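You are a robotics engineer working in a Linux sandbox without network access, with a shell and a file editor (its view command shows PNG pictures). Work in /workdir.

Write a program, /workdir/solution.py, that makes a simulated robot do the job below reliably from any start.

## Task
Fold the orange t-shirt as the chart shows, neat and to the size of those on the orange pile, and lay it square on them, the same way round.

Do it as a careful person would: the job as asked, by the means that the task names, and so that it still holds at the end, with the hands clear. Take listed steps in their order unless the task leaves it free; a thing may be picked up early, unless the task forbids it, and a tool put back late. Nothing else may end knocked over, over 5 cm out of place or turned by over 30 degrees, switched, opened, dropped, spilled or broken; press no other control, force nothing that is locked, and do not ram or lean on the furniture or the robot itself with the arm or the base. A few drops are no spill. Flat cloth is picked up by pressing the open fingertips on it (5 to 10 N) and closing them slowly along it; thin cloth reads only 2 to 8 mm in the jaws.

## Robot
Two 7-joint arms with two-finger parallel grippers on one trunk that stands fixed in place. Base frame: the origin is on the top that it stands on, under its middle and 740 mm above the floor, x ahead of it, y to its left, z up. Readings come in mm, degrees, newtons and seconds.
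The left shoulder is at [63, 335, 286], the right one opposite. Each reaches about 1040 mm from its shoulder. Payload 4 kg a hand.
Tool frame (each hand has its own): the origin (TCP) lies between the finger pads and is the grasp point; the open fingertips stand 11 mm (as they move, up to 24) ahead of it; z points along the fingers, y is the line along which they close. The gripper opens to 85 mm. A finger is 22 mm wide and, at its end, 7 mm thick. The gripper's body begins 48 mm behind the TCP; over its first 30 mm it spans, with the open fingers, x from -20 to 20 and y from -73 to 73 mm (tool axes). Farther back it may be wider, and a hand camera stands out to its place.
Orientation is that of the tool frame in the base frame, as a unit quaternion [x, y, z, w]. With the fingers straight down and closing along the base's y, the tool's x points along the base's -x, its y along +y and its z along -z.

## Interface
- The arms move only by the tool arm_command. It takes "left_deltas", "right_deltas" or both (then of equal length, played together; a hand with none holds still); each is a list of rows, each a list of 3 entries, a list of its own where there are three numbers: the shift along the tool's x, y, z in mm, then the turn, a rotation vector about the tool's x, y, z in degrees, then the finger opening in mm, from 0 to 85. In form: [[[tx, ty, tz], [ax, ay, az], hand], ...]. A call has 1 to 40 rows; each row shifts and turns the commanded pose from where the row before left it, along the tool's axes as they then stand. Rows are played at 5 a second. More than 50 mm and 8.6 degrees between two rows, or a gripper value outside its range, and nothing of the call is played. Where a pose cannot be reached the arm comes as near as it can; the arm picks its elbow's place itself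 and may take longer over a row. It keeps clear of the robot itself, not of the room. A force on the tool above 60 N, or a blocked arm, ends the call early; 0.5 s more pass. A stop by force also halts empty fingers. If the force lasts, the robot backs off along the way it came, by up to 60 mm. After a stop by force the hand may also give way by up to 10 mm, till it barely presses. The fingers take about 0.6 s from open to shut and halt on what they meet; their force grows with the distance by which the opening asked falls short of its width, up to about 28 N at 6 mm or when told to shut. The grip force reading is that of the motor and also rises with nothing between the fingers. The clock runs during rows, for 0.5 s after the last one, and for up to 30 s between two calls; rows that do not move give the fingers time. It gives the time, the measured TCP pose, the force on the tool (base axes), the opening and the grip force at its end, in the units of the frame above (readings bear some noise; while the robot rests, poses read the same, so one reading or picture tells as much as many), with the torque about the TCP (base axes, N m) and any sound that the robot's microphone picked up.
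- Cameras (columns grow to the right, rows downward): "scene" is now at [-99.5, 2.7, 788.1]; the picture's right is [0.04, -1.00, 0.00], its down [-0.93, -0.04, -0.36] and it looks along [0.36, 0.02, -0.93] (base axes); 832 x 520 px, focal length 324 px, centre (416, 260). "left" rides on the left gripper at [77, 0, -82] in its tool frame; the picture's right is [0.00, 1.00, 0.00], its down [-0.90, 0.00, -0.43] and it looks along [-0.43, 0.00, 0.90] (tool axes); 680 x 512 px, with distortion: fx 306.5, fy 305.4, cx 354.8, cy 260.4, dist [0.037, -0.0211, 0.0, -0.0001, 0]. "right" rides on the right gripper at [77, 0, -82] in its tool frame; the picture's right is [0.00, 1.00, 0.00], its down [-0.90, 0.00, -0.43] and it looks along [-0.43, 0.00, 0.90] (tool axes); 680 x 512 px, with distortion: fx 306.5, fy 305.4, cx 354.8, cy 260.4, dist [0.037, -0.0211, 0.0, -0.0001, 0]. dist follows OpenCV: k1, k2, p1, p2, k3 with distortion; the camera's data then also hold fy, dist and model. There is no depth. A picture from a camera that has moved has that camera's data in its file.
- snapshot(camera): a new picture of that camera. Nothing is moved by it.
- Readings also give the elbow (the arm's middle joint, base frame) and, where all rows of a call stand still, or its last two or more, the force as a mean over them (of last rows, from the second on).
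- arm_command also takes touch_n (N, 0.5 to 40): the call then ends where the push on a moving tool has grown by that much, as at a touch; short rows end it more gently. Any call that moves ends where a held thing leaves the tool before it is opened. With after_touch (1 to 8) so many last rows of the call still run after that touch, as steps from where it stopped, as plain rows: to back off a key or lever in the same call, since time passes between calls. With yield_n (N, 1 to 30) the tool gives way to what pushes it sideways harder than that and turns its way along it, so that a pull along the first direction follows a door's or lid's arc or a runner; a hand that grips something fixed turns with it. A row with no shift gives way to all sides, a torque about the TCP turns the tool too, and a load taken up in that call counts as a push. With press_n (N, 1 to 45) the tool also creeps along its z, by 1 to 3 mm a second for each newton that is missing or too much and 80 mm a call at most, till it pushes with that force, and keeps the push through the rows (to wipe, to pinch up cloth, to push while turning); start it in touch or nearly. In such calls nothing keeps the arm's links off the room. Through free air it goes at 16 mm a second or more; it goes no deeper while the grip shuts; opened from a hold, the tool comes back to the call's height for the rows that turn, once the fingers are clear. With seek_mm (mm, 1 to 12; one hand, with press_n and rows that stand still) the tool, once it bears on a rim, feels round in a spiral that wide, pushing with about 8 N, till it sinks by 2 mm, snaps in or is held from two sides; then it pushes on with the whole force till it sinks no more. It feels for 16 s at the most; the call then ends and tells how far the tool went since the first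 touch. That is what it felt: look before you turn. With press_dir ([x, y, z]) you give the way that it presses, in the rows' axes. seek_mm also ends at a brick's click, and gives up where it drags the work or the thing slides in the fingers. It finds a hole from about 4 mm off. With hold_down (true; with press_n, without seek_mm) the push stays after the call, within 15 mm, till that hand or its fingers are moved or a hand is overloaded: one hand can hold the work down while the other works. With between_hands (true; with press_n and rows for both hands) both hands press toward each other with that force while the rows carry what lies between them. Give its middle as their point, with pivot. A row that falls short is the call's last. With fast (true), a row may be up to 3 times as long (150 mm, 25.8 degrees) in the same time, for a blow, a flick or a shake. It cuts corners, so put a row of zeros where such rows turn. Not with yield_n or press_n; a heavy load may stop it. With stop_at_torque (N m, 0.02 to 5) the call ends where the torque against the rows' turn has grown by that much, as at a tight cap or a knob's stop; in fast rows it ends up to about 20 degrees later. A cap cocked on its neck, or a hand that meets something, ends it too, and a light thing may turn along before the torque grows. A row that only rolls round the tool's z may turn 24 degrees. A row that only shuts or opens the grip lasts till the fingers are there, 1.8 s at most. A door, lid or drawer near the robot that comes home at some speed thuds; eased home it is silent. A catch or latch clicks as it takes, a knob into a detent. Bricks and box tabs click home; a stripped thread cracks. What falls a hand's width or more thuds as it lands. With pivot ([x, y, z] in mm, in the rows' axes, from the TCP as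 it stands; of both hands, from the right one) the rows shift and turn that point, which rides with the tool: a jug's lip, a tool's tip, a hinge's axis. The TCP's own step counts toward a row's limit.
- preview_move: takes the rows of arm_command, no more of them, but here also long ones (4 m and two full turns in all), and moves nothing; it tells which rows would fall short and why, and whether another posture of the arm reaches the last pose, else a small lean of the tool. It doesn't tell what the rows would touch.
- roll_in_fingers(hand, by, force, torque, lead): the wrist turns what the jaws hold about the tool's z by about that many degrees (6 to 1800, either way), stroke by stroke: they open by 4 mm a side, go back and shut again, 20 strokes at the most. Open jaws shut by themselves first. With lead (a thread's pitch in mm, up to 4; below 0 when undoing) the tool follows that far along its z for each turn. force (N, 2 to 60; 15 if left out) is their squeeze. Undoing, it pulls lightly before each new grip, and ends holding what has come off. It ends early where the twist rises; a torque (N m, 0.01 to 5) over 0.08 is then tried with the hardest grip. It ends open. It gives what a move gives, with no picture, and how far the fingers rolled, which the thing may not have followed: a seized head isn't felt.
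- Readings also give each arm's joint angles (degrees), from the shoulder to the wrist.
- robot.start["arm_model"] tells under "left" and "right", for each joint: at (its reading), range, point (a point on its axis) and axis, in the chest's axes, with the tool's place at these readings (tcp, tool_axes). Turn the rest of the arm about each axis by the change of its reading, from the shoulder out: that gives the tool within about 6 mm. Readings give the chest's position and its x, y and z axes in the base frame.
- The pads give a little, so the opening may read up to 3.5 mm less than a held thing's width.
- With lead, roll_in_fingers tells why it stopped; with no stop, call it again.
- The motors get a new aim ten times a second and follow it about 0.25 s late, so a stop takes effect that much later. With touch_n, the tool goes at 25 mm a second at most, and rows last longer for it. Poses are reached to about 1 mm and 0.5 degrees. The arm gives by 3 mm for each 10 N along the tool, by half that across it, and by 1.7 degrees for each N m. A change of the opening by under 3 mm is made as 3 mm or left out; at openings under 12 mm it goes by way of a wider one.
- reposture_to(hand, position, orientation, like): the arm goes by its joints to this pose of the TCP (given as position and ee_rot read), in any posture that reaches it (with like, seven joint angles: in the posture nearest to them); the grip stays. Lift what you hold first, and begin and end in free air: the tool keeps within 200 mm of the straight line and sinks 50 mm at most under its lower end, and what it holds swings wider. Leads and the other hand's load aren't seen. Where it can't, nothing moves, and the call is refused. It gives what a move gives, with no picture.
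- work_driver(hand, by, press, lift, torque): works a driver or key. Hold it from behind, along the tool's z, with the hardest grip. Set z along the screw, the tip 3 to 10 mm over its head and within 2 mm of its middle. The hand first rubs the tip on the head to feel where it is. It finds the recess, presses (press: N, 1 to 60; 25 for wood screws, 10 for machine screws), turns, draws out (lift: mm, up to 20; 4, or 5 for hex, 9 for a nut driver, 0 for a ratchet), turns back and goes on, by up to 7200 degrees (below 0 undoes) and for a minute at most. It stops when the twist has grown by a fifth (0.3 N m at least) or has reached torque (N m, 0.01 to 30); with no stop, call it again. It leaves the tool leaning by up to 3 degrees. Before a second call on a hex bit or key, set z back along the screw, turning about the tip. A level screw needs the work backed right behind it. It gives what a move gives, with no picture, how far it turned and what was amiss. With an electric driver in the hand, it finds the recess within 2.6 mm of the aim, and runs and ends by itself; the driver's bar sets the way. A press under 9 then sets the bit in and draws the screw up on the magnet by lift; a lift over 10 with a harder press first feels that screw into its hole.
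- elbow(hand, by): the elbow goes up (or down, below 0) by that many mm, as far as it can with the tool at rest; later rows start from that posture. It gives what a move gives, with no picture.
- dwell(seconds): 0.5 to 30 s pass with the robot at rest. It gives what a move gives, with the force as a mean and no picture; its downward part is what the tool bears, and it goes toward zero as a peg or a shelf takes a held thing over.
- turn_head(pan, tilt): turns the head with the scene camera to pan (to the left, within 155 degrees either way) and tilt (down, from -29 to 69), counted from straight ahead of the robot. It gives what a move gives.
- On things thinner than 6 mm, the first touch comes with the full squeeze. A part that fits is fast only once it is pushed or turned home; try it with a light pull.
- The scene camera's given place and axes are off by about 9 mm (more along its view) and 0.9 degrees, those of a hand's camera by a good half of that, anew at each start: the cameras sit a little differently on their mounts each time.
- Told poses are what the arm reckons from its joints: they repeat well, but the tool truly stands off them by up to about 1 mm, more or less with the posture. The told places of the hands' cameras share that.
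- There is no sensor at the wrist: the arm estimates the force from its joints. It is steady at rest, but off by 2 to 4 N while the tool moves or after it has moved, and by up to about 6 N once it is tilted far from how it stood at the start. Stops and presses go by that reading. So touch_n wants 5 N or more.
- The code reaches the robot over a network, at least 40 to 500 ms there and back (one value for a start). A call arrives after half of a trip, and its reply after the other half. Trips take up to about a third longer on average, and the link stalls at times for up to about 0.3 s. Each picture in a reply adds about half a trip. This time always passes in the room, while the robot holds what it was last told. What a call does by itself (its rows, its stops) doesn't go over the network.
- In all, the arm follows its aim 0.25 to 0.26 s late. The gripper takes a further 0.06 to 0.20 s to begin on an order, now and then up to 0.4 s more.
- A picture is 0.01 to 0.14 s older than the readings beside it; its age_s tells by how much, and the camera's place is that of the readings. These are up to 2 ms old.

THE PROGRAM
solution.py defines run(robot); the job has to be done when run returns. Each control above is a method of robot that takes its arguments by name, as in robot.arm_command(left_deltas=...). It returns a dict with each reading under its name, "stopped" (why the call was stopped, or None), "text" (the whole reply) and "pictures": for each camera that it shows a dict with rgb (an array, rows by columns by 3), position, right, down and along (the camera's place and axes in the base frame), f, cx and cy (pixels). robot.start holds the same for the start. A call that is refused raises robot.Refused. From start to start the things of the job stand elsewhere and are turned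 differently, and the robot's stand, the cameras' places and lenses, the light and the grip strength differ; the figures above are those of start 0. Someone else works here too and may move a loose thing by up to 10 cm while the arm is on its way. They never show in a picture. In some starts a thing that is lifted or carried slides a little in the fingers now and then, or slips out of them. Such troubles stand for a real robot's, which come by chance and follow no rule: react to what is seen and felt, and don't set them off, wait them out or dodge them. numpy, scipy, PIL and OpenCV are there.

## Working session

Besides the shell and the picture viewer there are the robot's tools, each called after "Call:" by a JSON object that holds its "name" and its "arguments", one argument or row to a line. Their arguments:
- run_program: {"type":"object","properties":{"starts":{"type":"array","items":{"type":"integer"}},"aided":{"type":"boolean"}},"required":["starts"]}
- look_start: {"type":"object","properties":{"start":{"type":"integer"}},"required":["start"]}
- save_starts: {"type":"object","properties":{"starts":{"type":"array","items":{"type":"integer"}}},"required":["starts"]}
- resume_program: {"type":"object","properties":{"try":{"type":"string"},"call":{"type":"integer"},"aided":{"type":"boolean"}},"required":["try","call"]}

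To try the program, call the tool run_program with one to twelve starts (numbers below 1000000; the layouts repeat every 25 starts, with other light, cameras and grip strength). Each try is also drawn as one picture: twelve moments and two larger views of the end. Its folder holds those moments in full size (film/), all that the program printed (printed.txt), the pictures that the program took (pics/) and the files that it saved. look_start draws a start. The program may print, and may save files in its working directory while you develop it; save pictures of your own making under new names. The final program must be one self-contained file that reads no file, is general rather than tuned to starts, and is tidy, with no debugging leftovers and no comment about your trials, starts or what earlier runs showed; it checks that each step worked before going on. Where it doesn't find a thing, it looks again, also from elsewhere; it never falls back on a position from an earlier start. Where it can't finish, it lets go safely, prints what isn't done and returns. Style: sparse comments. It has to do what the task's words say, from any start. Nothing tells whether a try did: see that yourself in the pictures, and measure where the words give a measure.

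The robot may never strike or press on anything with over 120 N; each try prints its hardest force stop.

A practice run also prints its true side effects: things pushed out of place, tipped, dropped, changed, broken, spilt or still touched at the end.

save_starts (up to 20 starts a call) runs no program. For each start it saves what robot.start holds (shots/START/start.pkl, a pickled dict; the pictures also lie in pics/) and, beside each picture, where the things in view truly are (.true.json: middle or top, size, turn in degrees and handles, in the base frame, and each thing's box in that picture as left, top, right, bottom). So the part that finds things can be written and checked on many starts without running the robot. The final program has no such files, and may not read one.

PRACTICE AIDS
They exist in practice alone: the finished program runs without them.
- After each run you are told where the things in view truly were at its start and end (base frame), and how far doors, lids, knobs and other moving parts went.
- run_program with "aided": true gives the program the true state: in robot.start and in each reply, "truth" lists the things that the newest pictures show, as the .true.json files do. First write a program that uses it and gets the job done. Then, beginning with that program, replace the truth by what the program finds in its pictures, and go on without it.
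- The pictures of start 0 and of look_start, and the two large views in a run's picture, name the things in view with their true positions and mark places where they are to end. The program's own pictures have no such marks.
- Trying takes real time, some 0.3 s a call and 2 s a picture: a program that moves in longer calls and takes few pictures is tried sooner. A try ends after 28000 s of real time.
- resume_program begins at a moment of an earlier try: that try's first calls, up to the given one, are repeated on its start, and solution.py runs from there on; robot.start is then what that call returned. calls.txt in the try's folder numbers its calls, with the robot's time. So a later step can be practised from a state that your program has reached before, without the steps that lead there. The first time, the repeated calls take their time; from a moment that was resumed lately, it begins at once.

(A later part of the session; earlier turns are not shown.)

```bash
cd /workdir && ls dev dev/old && wc -l dev/*.py && cat dev/motion.py
```

```text
dev:
arms.py
build.py
devlog.py
dry.py
fitcol.py
fk.py
foot.py
grid.py
layouts.json
loc.py
mock.py
mont.py
motion.py
old
orth.py
probe.py
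util.py
var.txt
vision.py

dev/old:
build.py
devlog.py
dry.py
e1.py
e2.py
e3.py
e4.py
e5.py
edges.py
lib0.py
maps.py
motion.py
t.py
vision.py
x1.py
x2.py
x3.py
x4.py
xlib.py
  268 dev/arms.py
    9 dev/build.py
   37 dev/devlog.py
    8 dev/dry.py
   19 dev/fitcol.py
   23 dev/fk.py
   37 dev/foot.py
   18 dev/grid.py
   14 dev/loc.py
   32 dev/mock.py
   11 dev/mont.py
  159 dev/motion.py
   14 dev/orth.py
   33 dev/probe.py
   21 dev/util.py
  187 dev/vision.py
  890 total
"""Folds the loose orange t-shirt as the chart shows and lays it on the orange pile."""
from collections import namedtuple
from itertools import product

import cv2
import numpy as np
from scipy import ndimage
from scipy.optimize import least_squares
from scipy.spatial.transform import Rotation


class Failed(Exception):
    """A step did not work."""


# ---------------------------------------------------------------- geometry (mm, degrees)

def vec(*a):
    return np.array(a, float)


def norm(v):
    return np.linalg.norm(v, axis=-1)


def unit(v):
    return np.asarray(v, float) / np.maximum(norm(v), 1e-9)[..., None]


def way(degrees):
    return np.stack([np.cos(np.radians(degrees)), np.sin(np.radians(degrees))], -1)


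def angle(v):
    return np.degrees(np.arctan2(v[..., 1], v[..., 0]))


def wrap(degrees):
    return (degrees + 180) % 360 - 180


def left_of(v):
    return vec(-v[1], v[0])


def raised(points, z):
    points = np.asarray(points, float)[..., :2]
    return np.concatenate([points, np.broadcast_to(z, points.shape[:-1])[..., None]], -1)


def lattice(first, second):
    return np.stack(np.meshgrid(first, second, indexing="ij"), -1).astype(float)


class Frame:
    """On the table: u runs toward a shirt's collar, v to the left of that."""

    def __init__(self, origin, degrees):
        self.origin, self.degrees = np.array(origin[:2], float), float(degrees)
        self.u = way(self.degrees)
        self.v = left_of(self.u)

    def at(self, u, v=0.):
        return self.origin + np.multiply.outer(u, self.u) + np.multiply.outer(v, self.v)

    def world(self, points):
        return self.at(*np.moveaxis(np.asarray(points, float), -1, 0))

    def local(self, points):
        d = np.asarray(points)[..., :2] - self.origin
        return np.stack([d @ self.u, d @ self.v], -1)


# ---------------------------------------------------------------- arm model
# A hand pose is [x, y, z of the fingertips, yaw, lean x, lean y]. At zero lean the fingers point
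# down; they close across the yaw's direction, and the camera stands out on the opposite side.

HANDS = ("left", "right")
SHOULDER = {"left": vec(60, 330, 286), "right": vec(60, -330, 286)}
UPPER_ARM, FOREARM, WRIST_TO_TIP, TCP_TO_TIP = 421., 314., 333., 23.
# Spheres (x, y, z from the fingertips, radius) in tool axes; the last one is the wrist.
HAND_BALLS = np.array([
    [0, 0, -22, 24], [0, 30, -68, 30], [0, -30, -68, 30], [0, 0, -108, 45], [77, 0, -113, 32],
    [0, 0, -165, 45], [52, 24, -198, 33], [52, -24, -198, 33], [0, 0, -255, 46], [0, 0, -333, 54]], float)
ARM_RADII = np.r_[HAND_BALLS[:, 3], 46, 46, 48, 56, 52, 52, 54]
# Capsules (end, end, radius): the arms' columns and shoulders, then the camera post.
TRUNK = [((60, y, low), (60, y, 290), r) for y in (330, -330) for low, r in ((0, 55), (270, 64))]
TRUNK += [((0, 0, 0), (0, 0, 25), 50), ((0, 0, 85), (45, 0, 85), 27),
          ((0, 0, 100), (-140, 0, 740), 24), ((-120, 0, 780), (-120, 0, 800), 80)]
LEANS = lattice(*[np.arange(-80, 81, 10)] * 2).reshape(-1, 2)
LEANS = LEANS[norm(LEANS) < 84]


def tool_axes(pose):
    flat = pose.reshape(-1, 6)
    lean = Rotation.from_rotvec(np.radians(np.c_[flat[:, 5], -flat[:, 4], 0 * flat[:, 4]]))
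    c, s = way(flat[:, 3]).T
    upright = np.stack([-c, -s, 0 * c, -s, c, 0 * c, 0 * c, 0 * c, 0 * c - 1], -1).reshape(-1, 3, 3)
    return (lean.as_matrix() @ upright).reshape(pose.shape[:-1] + (3, 3))


def heading(hand, point):
    inward = -30 if hand == "left" else 30
    return wrap(angle(point[..., :2] - SHOULDER[hand][:2]) - inward) + inward


def arm_shape(hand, pose):
    """Spheres along the arm with its elbow up, and by how much it oversteps its joint ranges."""
    axes = tool_axes(pose)
    balls = pose[..., None, :3] + HAND_BALLS[:, :3] @ np.swapaxes(axes, -1, -2)
    wrist, shoulder = balls[..., -1, :], SHOULDER[hand]
    reach = wrist - shoulder
    span, ahead = norm(reach), unit(reach)
    up = unit(vec(0, 0, 1) - ahead * ahead[..., 2:])
    held = span.clip(150, 734)[..., None]
    along = (held ** 2 + UPPER_ARM ** 2 - FOREARM ** 2) / (2 * held)
    elbow = shoulder + along * ahead + np.sqrt((UPPER_ARM ** 2 - along ** 2).clip(0)) * up
    forearm = unit(wrist - elbow)
    bend = np.degrees(np.arccos((forearm * axes[..., 2]).sum(-1).clip(-1, 1)))
    hinge = np.cross(forearm, axes[..., 2]) + .3 * np.cross(up, ahead)
    roll = pose[..., 3] - heading(hand, wrist) - 180
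    roll += wrap(angle((hinge[..., None] * axes[..., [1, 0]]).sum(-2) * vec(-1, 1)) - roll)
    # An arm that reaches past the other one's column has to pass in front of it.
    tip_past, wrist_past = (-np.sign(shoulder[1]) * p[..., 1] - 330 for p in (pose, wrist))
    share = (tip_past / (tip_past - wrist_past).clip(1)).clip(0, 1)
    behind = (150 - pose[..., 0] - share * (wrist[..., 0] - pose[..., 0])) * (tip_past / 40).clip(0, 1)
    over = np.stack([252 - span, span - 712, 3 * (bend - 106), 2 * (abs(roll) - 155),
                     130 - norm(reach[..., :2]), behind], -1)
    links = [wrist + (elbow - wrist) * k for k in (.25, .5, .75, 1)]
    links += [elbow + (shoulder - elbow) * k for k in (.22, .44, .66)]
    return np.concatenate([balls, np.stack(links, -2)], -2), over


def capsule_gap(balls, radii, capsules):
    a, b = (np.array([c[i] for c in capsules], float) for i in (0, 1))
    d = balls[..., None, :] - a
    k = ((d * (b - a)).sum(-1) / ((b - a) ** 2).sum(-1)).clip(0, 1)
    gap = norm(d - k[..., None] * (b - a)) - radii[:, None] - [c[2] for c in capsules]
    return gap.reshape(balls.shape[:-2] + (-1,))


def arm_strain(hand, pose, obstacles, spare=0.):
    balls, over = arm_shape(hand, pose)
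    n = len(HAND_BALLS) + 2
    near = 14 + spare - capsule_gap(balls[..., :n, :], ARM_RADII[:n], TRUNK + obstacles)
    low = 8 + ARM_RADII[3:n] - balls[..., 3:n, 2]
    return balls, np.concatenate([over + spare * vec(1, 1, 1, 2, 0, 0), near, low], -1).clip(0)


def pair_strain(a, b, spare=0.):
    square = (a * a).sum(-1)[..., None] + (b * b).sum(-1)[..., None, :] - 2 * a @ np.swapaxes(b, -1, -2)
    gap = np.sqrt(square.clip(0)) - ARM_RADII[:, None] - ARM_RADII
    return (20 + spare - gap).clip(0).reshape(gap.shape[:-2] + (-1,))


def strain(poses, obstacles, spare=0.):
    a, left = arm_strain("left", poses[..., :6], obstacles, spare)
    b, right = arm_strain("right", poses[..., 6:], obstacles, spare)
    return np.concatenate([left, right, pair_strain(a, b, spare)], -1)
```

```bash
cd /workdir && cat dev/arms.py
```

```text
def relax(wish, weight, obstacles, spare, guess):
    """Bends a two-hand path (knots by 12) as little as it takes to be reachable and clear."""
    n = len(wish)
    diff = np.diff(np.eye(n), axis=0)
    smooth = np.kron(diff.T @ diff, np.diag(np.tile([.12, .12, .12, .3, .35, .35], 2) ** 2))
    spring = smooth + np.diag(weight.ravel() ** 2)
    probes = np.r_[np.zeros((1, 12)), .05 * np.eye(12)]

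    def cost(x):
        d = (x - wish).ravel()
        return d @ spring @ d + (strain(x[1:], obstacles, spare) ** 2).sum()

    x, best = guess, cost(guess)
    for _ in range(25):
        if best < 1e-3:
            break
        r = strain(x[:, None] + probes, obstacles, spare)
        r[0] = 0
        jac = (r[:, 1:] - r[:, :1]) / .05
        hess = spring.copy()
        for i in range(n):
            hess[12 * i:12 * i + 12, 12 * i:12 * i + 12] += jac[i] @ jac[i].T
        grad = spring @ (x - wish).ravel() + (jac @ r[:, 0, :, None]).ravel()
        step = -np.linalg.solve(hess, grad).reshape(n, 12)
        step *= min(1, 40 / max(abs(step).max(), 1e-9))
        trials = ((cost(x + k * step), x + k * step) for k in (1, .4, .15, .05))
        lower, trial = next((t for t in trials if t[0] < best), (None, None))
        if trial is None:
            break
        x, gain, best = trial, best - lower, lower
        if gain < .003 * best:
            break
    return x, best


def choose_leans(path, weight, obstacles, spare):
    """Gives each hand in turn the smoothest run of leans that is reachable and clear."""
    jump = .25 * ((LEANS[:, None] - LEANS) ** 2).sum(-1)
    path = path.copy()
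    strains = [(arm_strain(h, path[:, 6 * i:6 * i + 6], obstacles)[1] ** 2).sum() for i, h in enumerate(HANDS)]
    for i in np.argsort(strains)[::-1]:
        own, other = slice(6 * i, 6 * i + 6), slice(6 - 6 * i, 12 - 6 * i)
        poses = path[:, None, own].repeat(len(LEANS), 1)
        poses[..., 4:] = LEANS
        balls, over = arm_strain(HANDS[i], poses, obstacles, spare)
        clash = pair_strain(balls, arm_shape(HANDS[1 - i], path[:, None, other])[0], spare)
        pull = (LEANS - path[:, None, own][..., 4:]) * weight[:, None, own][..., 4:]
        cost = (over ** 2).sum(-1) + .3 * (clash ** 2).sum(-1) + (pull ** 2).sum(-1)
        for k in range(1, len(path)):
            cost[k] += (cost[k - 1] + jump).min(1)
        pick = cost[-1].argmin()
        for k in range(len(path) - 1, 0, -1):
            if weight[k, own][4] < 5:
                path[k, own] = poses[k, pick]
            pick = (cost[k - 1] + jump[pick]).argmin()
    return path


# ---------------------------------------------------------------- motion

# How firmly each number of a pose is kept.
FIXED = vec(30, 30, 30, 30, 30, 30)
ON_TRACK = vec(5, 5, 5, .3, .1, .1)
LAYING = vec(5, 5, 5, .5, .3, .3)
ROUGHLY = vec(.4, .4, 3, .1, .2, .2)
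LOOSE = vec(.06, .06, .08, .03, .05, .05)

# A pinch: where, the direction in which the fingers close, and by how much that may be off.
Grip = namedtuple("Grip", "point closing slack")
# A moment of a carry: a point for each grip, and how far the cloth has turned since the pinch.
Key = namedtuple("Key", "points turn")


class Arms:
    def __init__(self, robot):
        self.robot, self.obstacles = robot, []
        self.pose, self.opening, self.holding = {}, {}, {}
        self.read(robot.start)
        for h in HANDS:
            width = robot.start[h + "_gripper_width"]
            self.opening[h] = min(width, 85.) if width > 12 else 0.

    def read(self, reply):
        self.reply = reply
        for h in HANDS:
            rot = Rotation.from_quat(reply[h + "_ee_rot"])
            z = rot.apply([0, 0, 1])
            lean = unit(z[:2]) * np.degrees(np.arccos(np.clip(-z[2], -1, 1)))
            x = (Rotation.from_rotvec(np.radians([-lean[1], lean[0], 0])) * rot).apply([-1, 0, 0])
            tip = reply[h + "_position"] + TCP_TO_TIP * z
            roll = reply[h + "_joint angles"][6] * (-1 if h == "left" else 1)
            near = heading(h, tip - WRIST_TO_TIP * z) + 180 + roll
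            self.pose[h] = np.r_[tip, near + wrap(angle(x) - near), lean]

    def deltas(self, hand, path, widths):
        poses = np.vstack([self.pose[hand], path])
        axes = tool_axes(poses)
        back = np.swapaxes(axes[:-1], 1, 2)
        shifts = (back @ np.diff(poses[:, :3] - TCP_TO_TIP * axes[..., 2], axis=0)[..., None])[..., 0]
        turns = Rotation.from_matrix(back @ axes[1:]).as_rotvec(degrees=True)
        shifts *= np.minimum(1, 49.9 / norm(shifts).clip(1))[:, None]
        turns *= np.minimum(1, 8.55 / norm(turns).clip(1))[:, None]
        return [[s.tolist(), t.tolist(), float(w)] for s, t, w in zip(shifts, turns, widths)]

    def send(self, paths, openings=None, **options):
        """Plays up to 40 poses for each hand in paths; tells whether the hands got there."""
        widths = {h: (openings or {}).get(h, [self.opening[h]] * len(path)) for h, path in paths.items()}
        rows = {h + "_deltas": self.deltas(h, path, widths[h]) for h, path in paths.items()}
        self.read(self.robot.arm_command(**rows, **options))
        self.opening.update({h: widths[h][-1] for h in paths})
        log_move(self, paths)  # DEV
        return not self.reply["stopped"] and all(
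            norm(self.pose[h][:3] - path[-1, :3]) < 12 and norm(self.pose[h][3:] - path[-1, 3:]) < 8
            for h, path in paths.items())

    @staticmethod
    def size(change, mm, degrees):
        d = change.reshape(change.shape[:-1] + (2, 6))
        return np.maximum((norm(d[..., :3]) + .4 * norm(d[..., 4:])) / mm, norm(d[..., 3:]) / degrees).max(-1)

    def both(self):
        return np.r_[self.pose["left"], self.pose["right"]]

    def route(self, ways, spare=0.):
        """ways: for each moving hand, a list of (pose, weight). Returns knots and the leg that each is on."""
        wish, weight, legs = [self.both()], [np.r_[FIXED, FIXED]], [0]
        last = weight[0]
        for i in range(max(map(len, ways.values()))):
            aims = [ways[h][i] if h in ways else (self.pose[h], FIXED) for h in HANDS]
            goal, hold = (np.concatenate(part) for part in zip(*aims))
            start = wish[-1]
            n = int(np.ceil(max(self.size(goal - start, 60, 25), .01)))
            for k in range(1, n + 1):
                wish.append(start + (goal - start) * k / n)
                weight.append(hold if k == n else np.minimum(hold, last))
                legs.append(i)
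            last = hold
        task = np.array(wish), np.array(weight), self.obstacles, spare
        path, cost = relax(*task, task[0])
        if cost > 300:
            path, cost = min((path, cost), relax(*task, choose_leans(*task)), key=lambda found: found[1])
        return path, legs

    def follow(self, ways, step=46., opening=None):
        """Where the arms fall short, the rest is planned anew with more room."""
        for spare in (0., 8., 16.):
            path, legs = self.route(ways, spare)
            clock = np.r_[0, np.cumsum(self.size(np.diff(path, axis=0), step, 7.8) + 1e-6)]
            ticks = np.linspace(0, clock[-1], int(np.ceil(clock[-1])) + 1)[1:]
            rows = np.stack([np.interp(ticks, clock, column) for column in path.T], -1)
            log_plan(rows, self.obstacles)  # DEV
            for part in np.array_split(rows, -(-len(rows) // 40)):
                paths = {h: part[:, 6 * i:6 * i + 6] for i, h in enumerate(HANDS) if h in ways}
                if not self.send(paths, {h: [w] * len(part) for h, w in (opening or {}).items()}):
                    break
            else:
                return True
            if self.lost():
                break
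            knot = self.size(path - self.both(), 1, 1).argmin()
            ways = {h: w[legs[min(knot + 1, len(legs) - 1)]:] for h, w in ways.items()}
        return False

    def travel(self, goals, opening=None, hold=FIXED):
        """Empty hands go up, across and down to their goals."""
        ways = {}
        for h, goal in goals.items():
            rise, over = self.pose[h].copy(), goal.copy()
            high = max(100., min(rise[2], goal[2]))
            rise[2], over[2] = max(high, rise[2]), max(high, goal[2])
            middle = (rise + over) / 2
            middle[2] += min(60., .2 * norm(goal[:2] - rise[:2]))
            ways[h] = [(rise, ROUGHLY), (middle, LOOSE), (over, np.minimum(hold, ROUGHLY)), (goal, hold)]
        return self.follow(ways, opening=opening)

    def raise_elbows(self):
        """Undoes the elbows' sideways drift; the hands have to be in free air."""
        for h, sign in zip(HANDS, (-1, 1)):
            joints = self.reply[h + "_joint angles"]
            if abs(joints[2]) > 12 or joints[1] < 0:
                ahead = heading(h, self.pose[h])
                like = [sign * ahead, 20, 0, 100, 0, 60, sign * (self.pose[h][3] - ahead - 180)]
                try:
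                    self.read(self.robot.reposture_to(
                        hand=h, position=self.reply[h + "_position"], orientation=self.reply[h + "_ee_rot"],
                        like=[float(q) for q in like]))
                except self.robot.Refused:
                    self.read(self.robot.elbow(hand=h, by=300))

    def stances(self, hand, grip, yaw, keys):
        """The hand's best poses with their costs, at the pinch and at each key (point, turn)."""
        off, lean = lattice(np.linspace(-grip.slack, grip.slack, 3), np.arange(-44, 45, 4)).reshape(-1, 2).T
        # Leaning, the fingertips touch with a corner.
        corner = 11 * np.cos(np.radians(lean)) * np.clip(lean / 10, -1, 1)
        ahead = way(yaw + off)
        poses = np.c_[grip.point[:2] + ahead * corner[:, None], grip.point[2] + 11 * abs(np.sin(np.radians(lean))),
                      yaw + off, ahead * lean[:, None]]
        sets = [(poses, (lean / 4) ** 2 + (off / 6) ** 2 + ((yaw - self.pose[hand][3]) / 60) ** 2)]
        for point, turn in keys:
            sets.append((np.c_[np.tile(np.r_[point, yaw + turn], (len(LEANS), 1)), LEANS], (norm(LEANS) / 12) ** 2))
        found = []
        for poses, cost in sets:
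            balls, over = arm_strain(hand, poses, self.obstacles)
            cost = cost + (over ** 2).sum(-1)
            keep = np.argsort(cost)[:36]
            found.append((poses[keep], balls[keep], cost[keep]))
        return found

    def choose(self, grips, track):
        """Which hand takes which of two grips, and how, so that the track can follow: (cost, poses)."""
        options = {}
        for h, (i, grip) in product(HANDS, enumerate(grips)):
            ahead = heading(h, grip.point) + 180
            yaws = ahead + wrap(grip.closing + 90 - ahead) + 180 * np.arange(-2, 3)
            options[h, i] = [self.stances(h, grip, yaw, [(key.points[i], key.turn) for key in track])
                             for yaw in yaws if abs(yaw - ahead) < 200]
        pairs = [(sum(s[2][0] for s in a + b), hands, a, b) for hands in (HANDS, HANDS[::-1])
                 for a, b in product(options[hands[0], 0], options[hands[1], 1])]
        best = (np.inf, None)
        for least, hands, a, b in sorted(pairs, key=lambda pair: pair[0]):
            if least > best[0]:
                break
            costs = [p[2][:, None] + q[2] + (pair_strain(p[1][:, None], q[1]) ** 2).sum(-1) for p, q in zip(a, b)]
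            total = sum(c.min() for c in costs)
            if total < best[0]:
                i, j = np.unravel_index(costs[0].argmin(), costs[0].shape)
                best = (total, dict(zip(hands, (a[0][0][i], b[0][0][j]))))
        return best

    def hover(self, poses, bite):
        return self.travel({h: p + vec(0, 0, 50, 0, 0, 0) for h, p in poses.items()}, {h: bite for h in poses})

    def pinch(self, poses):
        """Presses the open fingertips on the cloth and closes them slowly; tells whether all hold it."""
        self.follow({h: [(p + vec(0, 0, 3, 0, 0, 0), FIXED)] for h, p in poses.items()}, 25.)
        closing = vec(1, 1, .62, .3, 0, 0)
        self.send({h: np.tile(self.pose[h], (len(closing), 1)) for h in poses},
                  {h: self.opening[h] * closing for h in poses}, press_n=7.)
        self.holding = {h: self.pose[h][3] for h in poses}
        return not self.lost()

    def lost(self):
        return any(self.reply[h + "_gripper_width"] < .9 for h in self.holding)

    def tips(self):
        return np.array([self.pose[h][:3] for h in self.holding])

    def carry(self, track, step, lean=np.zeros(2), hold=ON_TRACK):
        """The holding hands follow the track's keys, and end with about that lean."""
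        leans = np.broadcast_to(lean, (len(self.holding), 2))
        ways = {}
        for i, (h, yaw) in enumerate(self.holding.items()):
            run = np.linspace(self.pose[h][4:], leans[i], len(track) + 1)[1:]
            ways[h] = [(np.r_[key.points[i], yaw + key.turn, tilt], hold) for key, tilt in zip(track, run)]
        return self.follow(ways, step) and not self.lost()

    def let_go(self, sweep=np.zeros(2), width=26.):
        """Opens the fingers; sweeping on, the hinder one wipes the pinched end flat."""
        hands, self.holding = list(self.holding), {}
        if not hands:
            return
        moves = dict(zip(hands, np.c_[np.broadcast_to(sweep, (len(hands), 2)), np.zeros((len(hands), 4))]))
        self.send({h: np.tile(self.pose[h] + unit(moves[h]) * width * .4, (2, 1)) for h in hands},
                  {h: [width] * 2 for h in hands})
        if np.any(sweep):
            self.follow({h: [(self.pose[h] + moves[h], ROUGHLY)] for h in hands}, 14.)
```

```bash
cd /workdir && cat dev/vision.py dev/devlog.py dev/build.py
```

```text
# ---------------------------------------------------------------- vision

class View:
    """A picture with its camera; error is the mount's shift (mm) and turn (degrees) in camera axes."""

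    def __init__(self, picture, error=np.zeros(6)):
        self.picture, self.rgb = picture, np.ascontiguousarray(picture["rgb"])
        axes = np.array([picture["right"], picture["down"], picture["along"]], float).T
        self.place = np.array(picture["position"], float) + axes @ error[:3]
        self.axes = axes @ Rotation.from_rotvec(error[3:], degrees=True).as_matrix()
        self.focal = vec(picture["f"], picture.get("fy", picture["f"]))
        self.centre = vec(picture["cx"], picture["cy"])
        self.dist = np.array(picture.get("dist", np.zeros(5)), float)

    def pixels(self, points):
        d = (np.asarray(points, float) - self.place) @ self.axes
        p = d[..., :2] / d[..., 2:].clip(1)
        r2 = (p * p).sum(-1, keepdims=True)
        k1, k2, p1, p2, k3 = self.dist
        q = p * (1 + r2 * (k1 + r2 * (k2 + r2 * k3)) + 2 * (p @ vec(p2, p1))[..., None]) + r2 * vec(p2, p1)
        return np.where(r2 < 3, q * self.focal + self.centre, -1e3)

    def ground(self, pixels, z):
        p = ((np.asarray(pixels, float) - self.centre) / self.focal).reshape(-1, 1, 2)
        p = cv2.undistortPoints(p, np.eye(3), self.dist).reshape(-1, 2)
        rays = np.c_[p, np.ones(len(p))] @ self.axes.T
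        hits = self.place + rays * ((z - self.place[2]) / rays[:, 2:].clip(None, -1e-3))
        return hits[:, :2].reshape(np.shape(pixels))

    def sample(self, image, grid, z):
        """The image at a grid of points on the level z; zero outside the picture."""
        p = self.pixels(raised(grid, z)).astype(np.float32)
        return cv2.remap(image, p[..., 0], p[..., 1], cv2.INTER_LINEAR)

    def orange(self):
        """Above 0.5 on orange cloth."""
        r, g, b = np.moveaxis(cv2.GaussianBlur(self.rgb.astype(np.float32), (0, 0), .7), -1, 0)
        return ((r - g) / (r + g + 12) / .44).clip(0, 1) * (b < .62 * r + 8)

    def cloth(self, grid, z):
        """1 on orange cloth, -1 on anything light, 0 where black fingers or the picture's rim hide it."""
        red = self.rgb[..., 0].astype(np.float32)
        light = self.sample(cv2.erode(red, np.ones((7, 7))), grid, z) > .6 * np.percentile(red, 80)
        return np.where(self.sample(self.orange(), grid, z) > .5, 1., -1. * light)

    def outlines(self, z, least):
        """The orange patches' outlines on the level z, largest first."""
        fine = cv2.resize(self.orange(), None, fx=2, fy=2, interpolation=cv2.INTER_LINEAR) > .5
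        contours = cv2.findContours(fine.astype(np.uint8), cv2.RETR_EXTERNAL, cv2.CHAIN_APPROX_NONE)[0]
        shapes = [self.ground((c[:, 0] - .5) / 2, z) for c in contours if len(c) > 40]
        return [evenly(s) for s in sorted(shapes, key=area, reverse=True) if least < area(s) < 3e5]


def area(outline):
    return cv2.contourArea(outline.astype(np.float32))


def hull(outline):
    return cv2.convexHull(outline.astype(np.float32))[:, 0].astype(float)


def depth_in(outline, points):
    """How far inside the outline each point lies; below zero outside."""
    contour = outline.astype(np.float32)
    depths = [cv2.pointPolygonTest(contour, (float(x), float(y)), True) for x, y in points.reshape(-1, 2)]
    return np.reshape(depths, points.shape[:-1])


def along(polygon, step):
    loop = np.vstack([polygon, polygon[:1]])
    run = np.r_[0, np.cumsum(norm(np.diff(loop, axis=0)))]
    return np.stack([np.interp(np.arange(0, run[-1], step), run, column) for column in loop.T], -1)


def evenly(outline):
    """Smoothed, anticlockwise, with a point every 2 mm."""
    loop = along(ndimage.gaussian_filter1d(outline, 1.5, axis=0, mode="wrap"), 2.)
    return loop if cv2.contourArea(loop.astype(np.float32), True) > 0 else loop[::-1]


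def fit_line(points):
    """A point on the line and its direction, heedless of strays."""
    dx, dy, x, y = cv2.fitLine(points.astype(np.float32), cv2.DIST_WELSCH, 3, .01, .01).ravel()
    return vec(x, y), vec(dx, dy)


def crossing(a, b):
    return a[0] + a[1] * (left_of(b[1]) @ (b[0] - a[0])) / (left_of(b[1]) @ a[1])


def corners(loop, reach=30):
    """Sharp corners with straight sides: (point, inward direction, place along the outline)."""
    before, after = np.roll(loop, reach, 0) - loop, np.roll(loop, -reach, 0) - loop
    opening = (angle(before) - angle(after)) % 360
    found = []
    for i in np.flatnonzero((opening == ndimage.minimum_filter1d(opening, 41, mode="wrap")) & (opening < 122)):
        sides = [loop[(i + s * np.arange(5, reach + 6)) % len(loop)] for s in (-1, 1)]
        lines = [fit_line(s) for s in sides]
        bow = max(abs((s - p) @ left_of(d)).max() for s, (p, d) in zip(sides, lines))
        point = crossing(*lines)
        if bow < 4 and norm(point - loop[i]) < 12:
            found.append((point, unit(unit(before[i]) + unit(after[i])), 2. * i))
    return found


# The hem's corners as the wearer's right and left one, and the directions from them into the cloth.
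Hem = namedtuple("Hem", "corners inward outline")


def find_hem(view):
    found = []
    for loop in view.outlines(3., 40000.):
        for a, b in product(corners(loop), repeat=2):
            span, run = norm(a[0] - b[0]), (b[2] - a[2]) % (2. * len(loop))
            if 280 < span < 390 and run < 1.2 * span:
                found.append((abs(span - 335) + abs(run - 350), Hem(vec(b[0], a[0]), vec(b[1], a[1]), loop)))
    return min(found, key=lambda f: f[0])[1] if found else None


def find_neck(loop, expected):
    """The frame at the middle between the collar's tips; of all notches, the one most like the expected."""
    bulges = np.sort(cv2.convexHull(loop.astype(np.float32), returnPoints=False).ravel())
    found = []
    for i, j in zip(bulges, np.roll(bulges, -1)):
        arc = loop[np.arange(i, i + (j - i) % len(loop) + 1) % len(loop)]
        neck = Frame((arc[0] + arc[-1]) / 2, angle(arc[-1] - arc[0]) - 90)
        shift, turn = norm(neck.origin - expected.origin), abs(wrap(neck.degrees - expected.degrees))
        if 70 < norm(arc[-1] - arc[0]) < 135 and 7 < -neck.local(arc)[:, 0].min() < 45 and shift < 190 and turn < 45:
            found.append((shift + 3 * turn, neck))
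    return min(found, key=lambda f: f[0])[1] if found else None


def table_edges(view, on_table):
    """Long straight borders, light inside, that have all the given points inside: (outward, offset)."""
    grid = on_table.mean(0) + lattice(*[np.arange(-700, 701, 4)] * 2)
    grey = view.sample(view.rgb.astype(np.float32).mean(-1), grid, 0.)
    plain = ndimage.minimum_filter((grey > 0) & (view.sample(view.orange(), grid, 0.) < .4), 9)
    fall = -np.stack(np.gradient(ndimage.gaussian_filter(np.log(grey + 4), 1.2)), -1)
    steep = norm(fall)
    ridge = plain & (steep > .02) & (steep > .8 * ndimage.maximum_filter(steep, 3))
    points, directions = grid[ridge], angle(fall[ridge])
    edges = []
    for _ in range(3):
        best = np.zeros(len(points), bool)
        for degrees in np.arange(0, 360, .7):
            offsets = points @ way(degrees)
            fits = (abs(wrap(directions - degrees)) < 15) & (offsets > (on_table @ way(degrees)).max())
            if fits.sum() > best.sum():
                counts = np.convolve(np.bincount((offsets[fits] // 4 + 400).astype(int)), [1, 1, 1])
                fits &= abs(offsets - (counts.argmax() - 400.5) * 4) < 6
                best = max(best, fits, key=np.sum)
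        if best.sum() < 200:
            break
        point, direction = fit_line(points[best])
        outward = left_of(direction) * np.sign(left_of(direction) @ (point - on_table.mean(0)))
        edges.append((outward, point @ outward))
        rest = points @ outward < point @ outward - 15
        points, directions = points[rest], directions[rest]
    return edges


# The frame stands at the middle of the fold end.
Pile = namedtuple("Pile", "frame length width top")


def find_pile(view, z, near):
    """A folded shirt's box on the level z and the middle of its print, which lies toward the fold end."""
    for loop in sorted(view.outlines(z, 25000.), key=lambda o: norm(o.mean(0) - near)):
        rim = hull(loop)
        middle, sides, degrees = cv2.minAreaRect(rim.astype(np.float32))
        if min(sides) < 150 or max(sides) > 320 or area(rim) < .88 * np.prod(sides) or area(loop) < .8 * area(rim):
            continue
        box = Frame(middle, degrees)
        grid = box.world(lattice(*[np.arange(-side / 2 + 12, side / 2 - 12, 1.5) for side in sides]))
        patches, count = ndimage.label(view.sample(view.orange(), grid, z) < .5)
        marks = [grid[patches == k + 1] for k in range(count)]
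        marks = [m for m in marks if len(m) > 400 and len(m) * 1.5 ** 2 > .7 * area(hull(m))]
        if not marks:
            continue
        mark = max(marks, key=len).mean(0)
        degrees += 90 * round(wrap(angle(box.origin - mark) - degrees) / 90)
        points = Frame(middle, degrees).local(along(rim, 2.))
        (u0, v0), (u1, v1) = np.percentile(points, [10, 90], axis=0)
        return Pile(Frame(Frame(middle, degrees).at(u0, (v0 + v1) / 2), degrees), u1 - u0, v1 - v0, z), mark
    return None


import time as _time
_T0=_time.time()
def log(*a):
    with open('log.txt','a') as f: print(*a,file=f)
def I(x): return str(np.round(np.asarray(x,float)).astype(int).tolist()).replace(' ','')
def log_move(arms,paths):
    l=arms.reply; o=f"t={l['time']:.1f} r={_time.time()-_T0:.0f} {l['stopped'] or ''}"; bad=False
    for h in paths:
        e=arms.pose[h]-paths[h][-1]; bad|=norm(e[:3])>9 or norm(e[3:])>5
        o+=f" | {h[0]} {I(arms.pose[h])} e{norm(e[:3]):.0f}/{norm(e[3:]):.0f} F{I(l[h+'_ft_force'])} w{l[h+'_gripper_width']}"
    log(o)
    odd=[x for x in l['text'].split('\n') if x and not x.startswith(('left_','right_','chest','head','time','left j','right j'))]
    if l['stopped'] or bad or any('reach' in x or 'sound' in x for x in odd): log('   !!',I(l['left_joint angles']),I(l['right_joint angles']),I(arms.both()),odd)
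def what(j,n_obst):
    nb=len(HAND_BALLS); nc=len(TRUNK)+n_obst; m=6+(nb+2)*nc+nb-1
    if j>=2*m: return f'pair {divmod(j-2*m,len(ARM_RADII))}'
    k=j%m
    return 'LR'[j//m]+' '+(['near','far','bend','roll','axis','behind'][k] if k<6 else f'ball/cap {divmod(k-6,nc)}' if k<6+(nb+2)*nc else 'low')
def log_plan(rows,obst):
    s=strain(rows,obst)
    if s.max()>7:
        i,j=map(int,np.unravel_index(s.argmax(),s.shape))
        log(f'   plan strain {s.max():.0f} row {i+1}/{len(rows)} {what(j,len(obst))} at',I(rows[i]))
def truth(reply,name='orange t-shirt'):
    for x in reply.get('truth') or []:
        if x['name']==name: return x
def log_truth(tag,reply):
    x=truth(reply)
    if x: log('##',tag,"t=0",np.int32(x['own_corners']).tolist(),np.int32(x['neck']).tolist(),'top',x['top_z'],'c',np.int32(x['corners']).tolist())
def log_view(tag,view,frame=None,z=4.,marks=()):
    if frame is None: g=lattice(np.arange(600,-120,-1.5),np.arange(400,-440,-1.5)); px=lambda p:((400-p[1])/1.5,(600-p[0])/1.5)
    else: g=frame.world(lattice(np.arange(290,-50,-1.),np.arange(170,-170,-1.))); px=lambda p:(170-frame.local(p)[1],290-frame.local(p)[0])
    im=np.ascontiguousarray(view.sample(view.rgb,g,z)[...,::-1])
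    for p in marks: cv2.circle(im,tuple(int(round(x)) for x in px(p)),2,(255,255,0),-1)
    cv2.imwrite(f'o_{tag}.png',im)
import sys,json,pickle
s=''.join(open('/workdir/dev/'+f+'.py').read() for f in ['motion','vision','devlog']+sys.argv[1:])
s=s.replace('__LAY__',repr(json.load(open('/workdir/dev/layouts.json'))))
if '__VAR__' in s:
    d=eval(open('/workdir/dev/var.txt').read(),{'V':lambda *a:'V'+repr(a)})
    f={i:round(pickle.load(open(f'/workdir/shots/{i}/start.pkl','rb'))['pictures']['scene']['f'],1) for i in d}
    assert len(set(f.values()))==len(f)
    s=s.replace('__VAR__','{'+','.join(f'{f[i]}:{v}' for i,v in d.items())+'}')
open('/workdir/solution.py','w').write(s)
```

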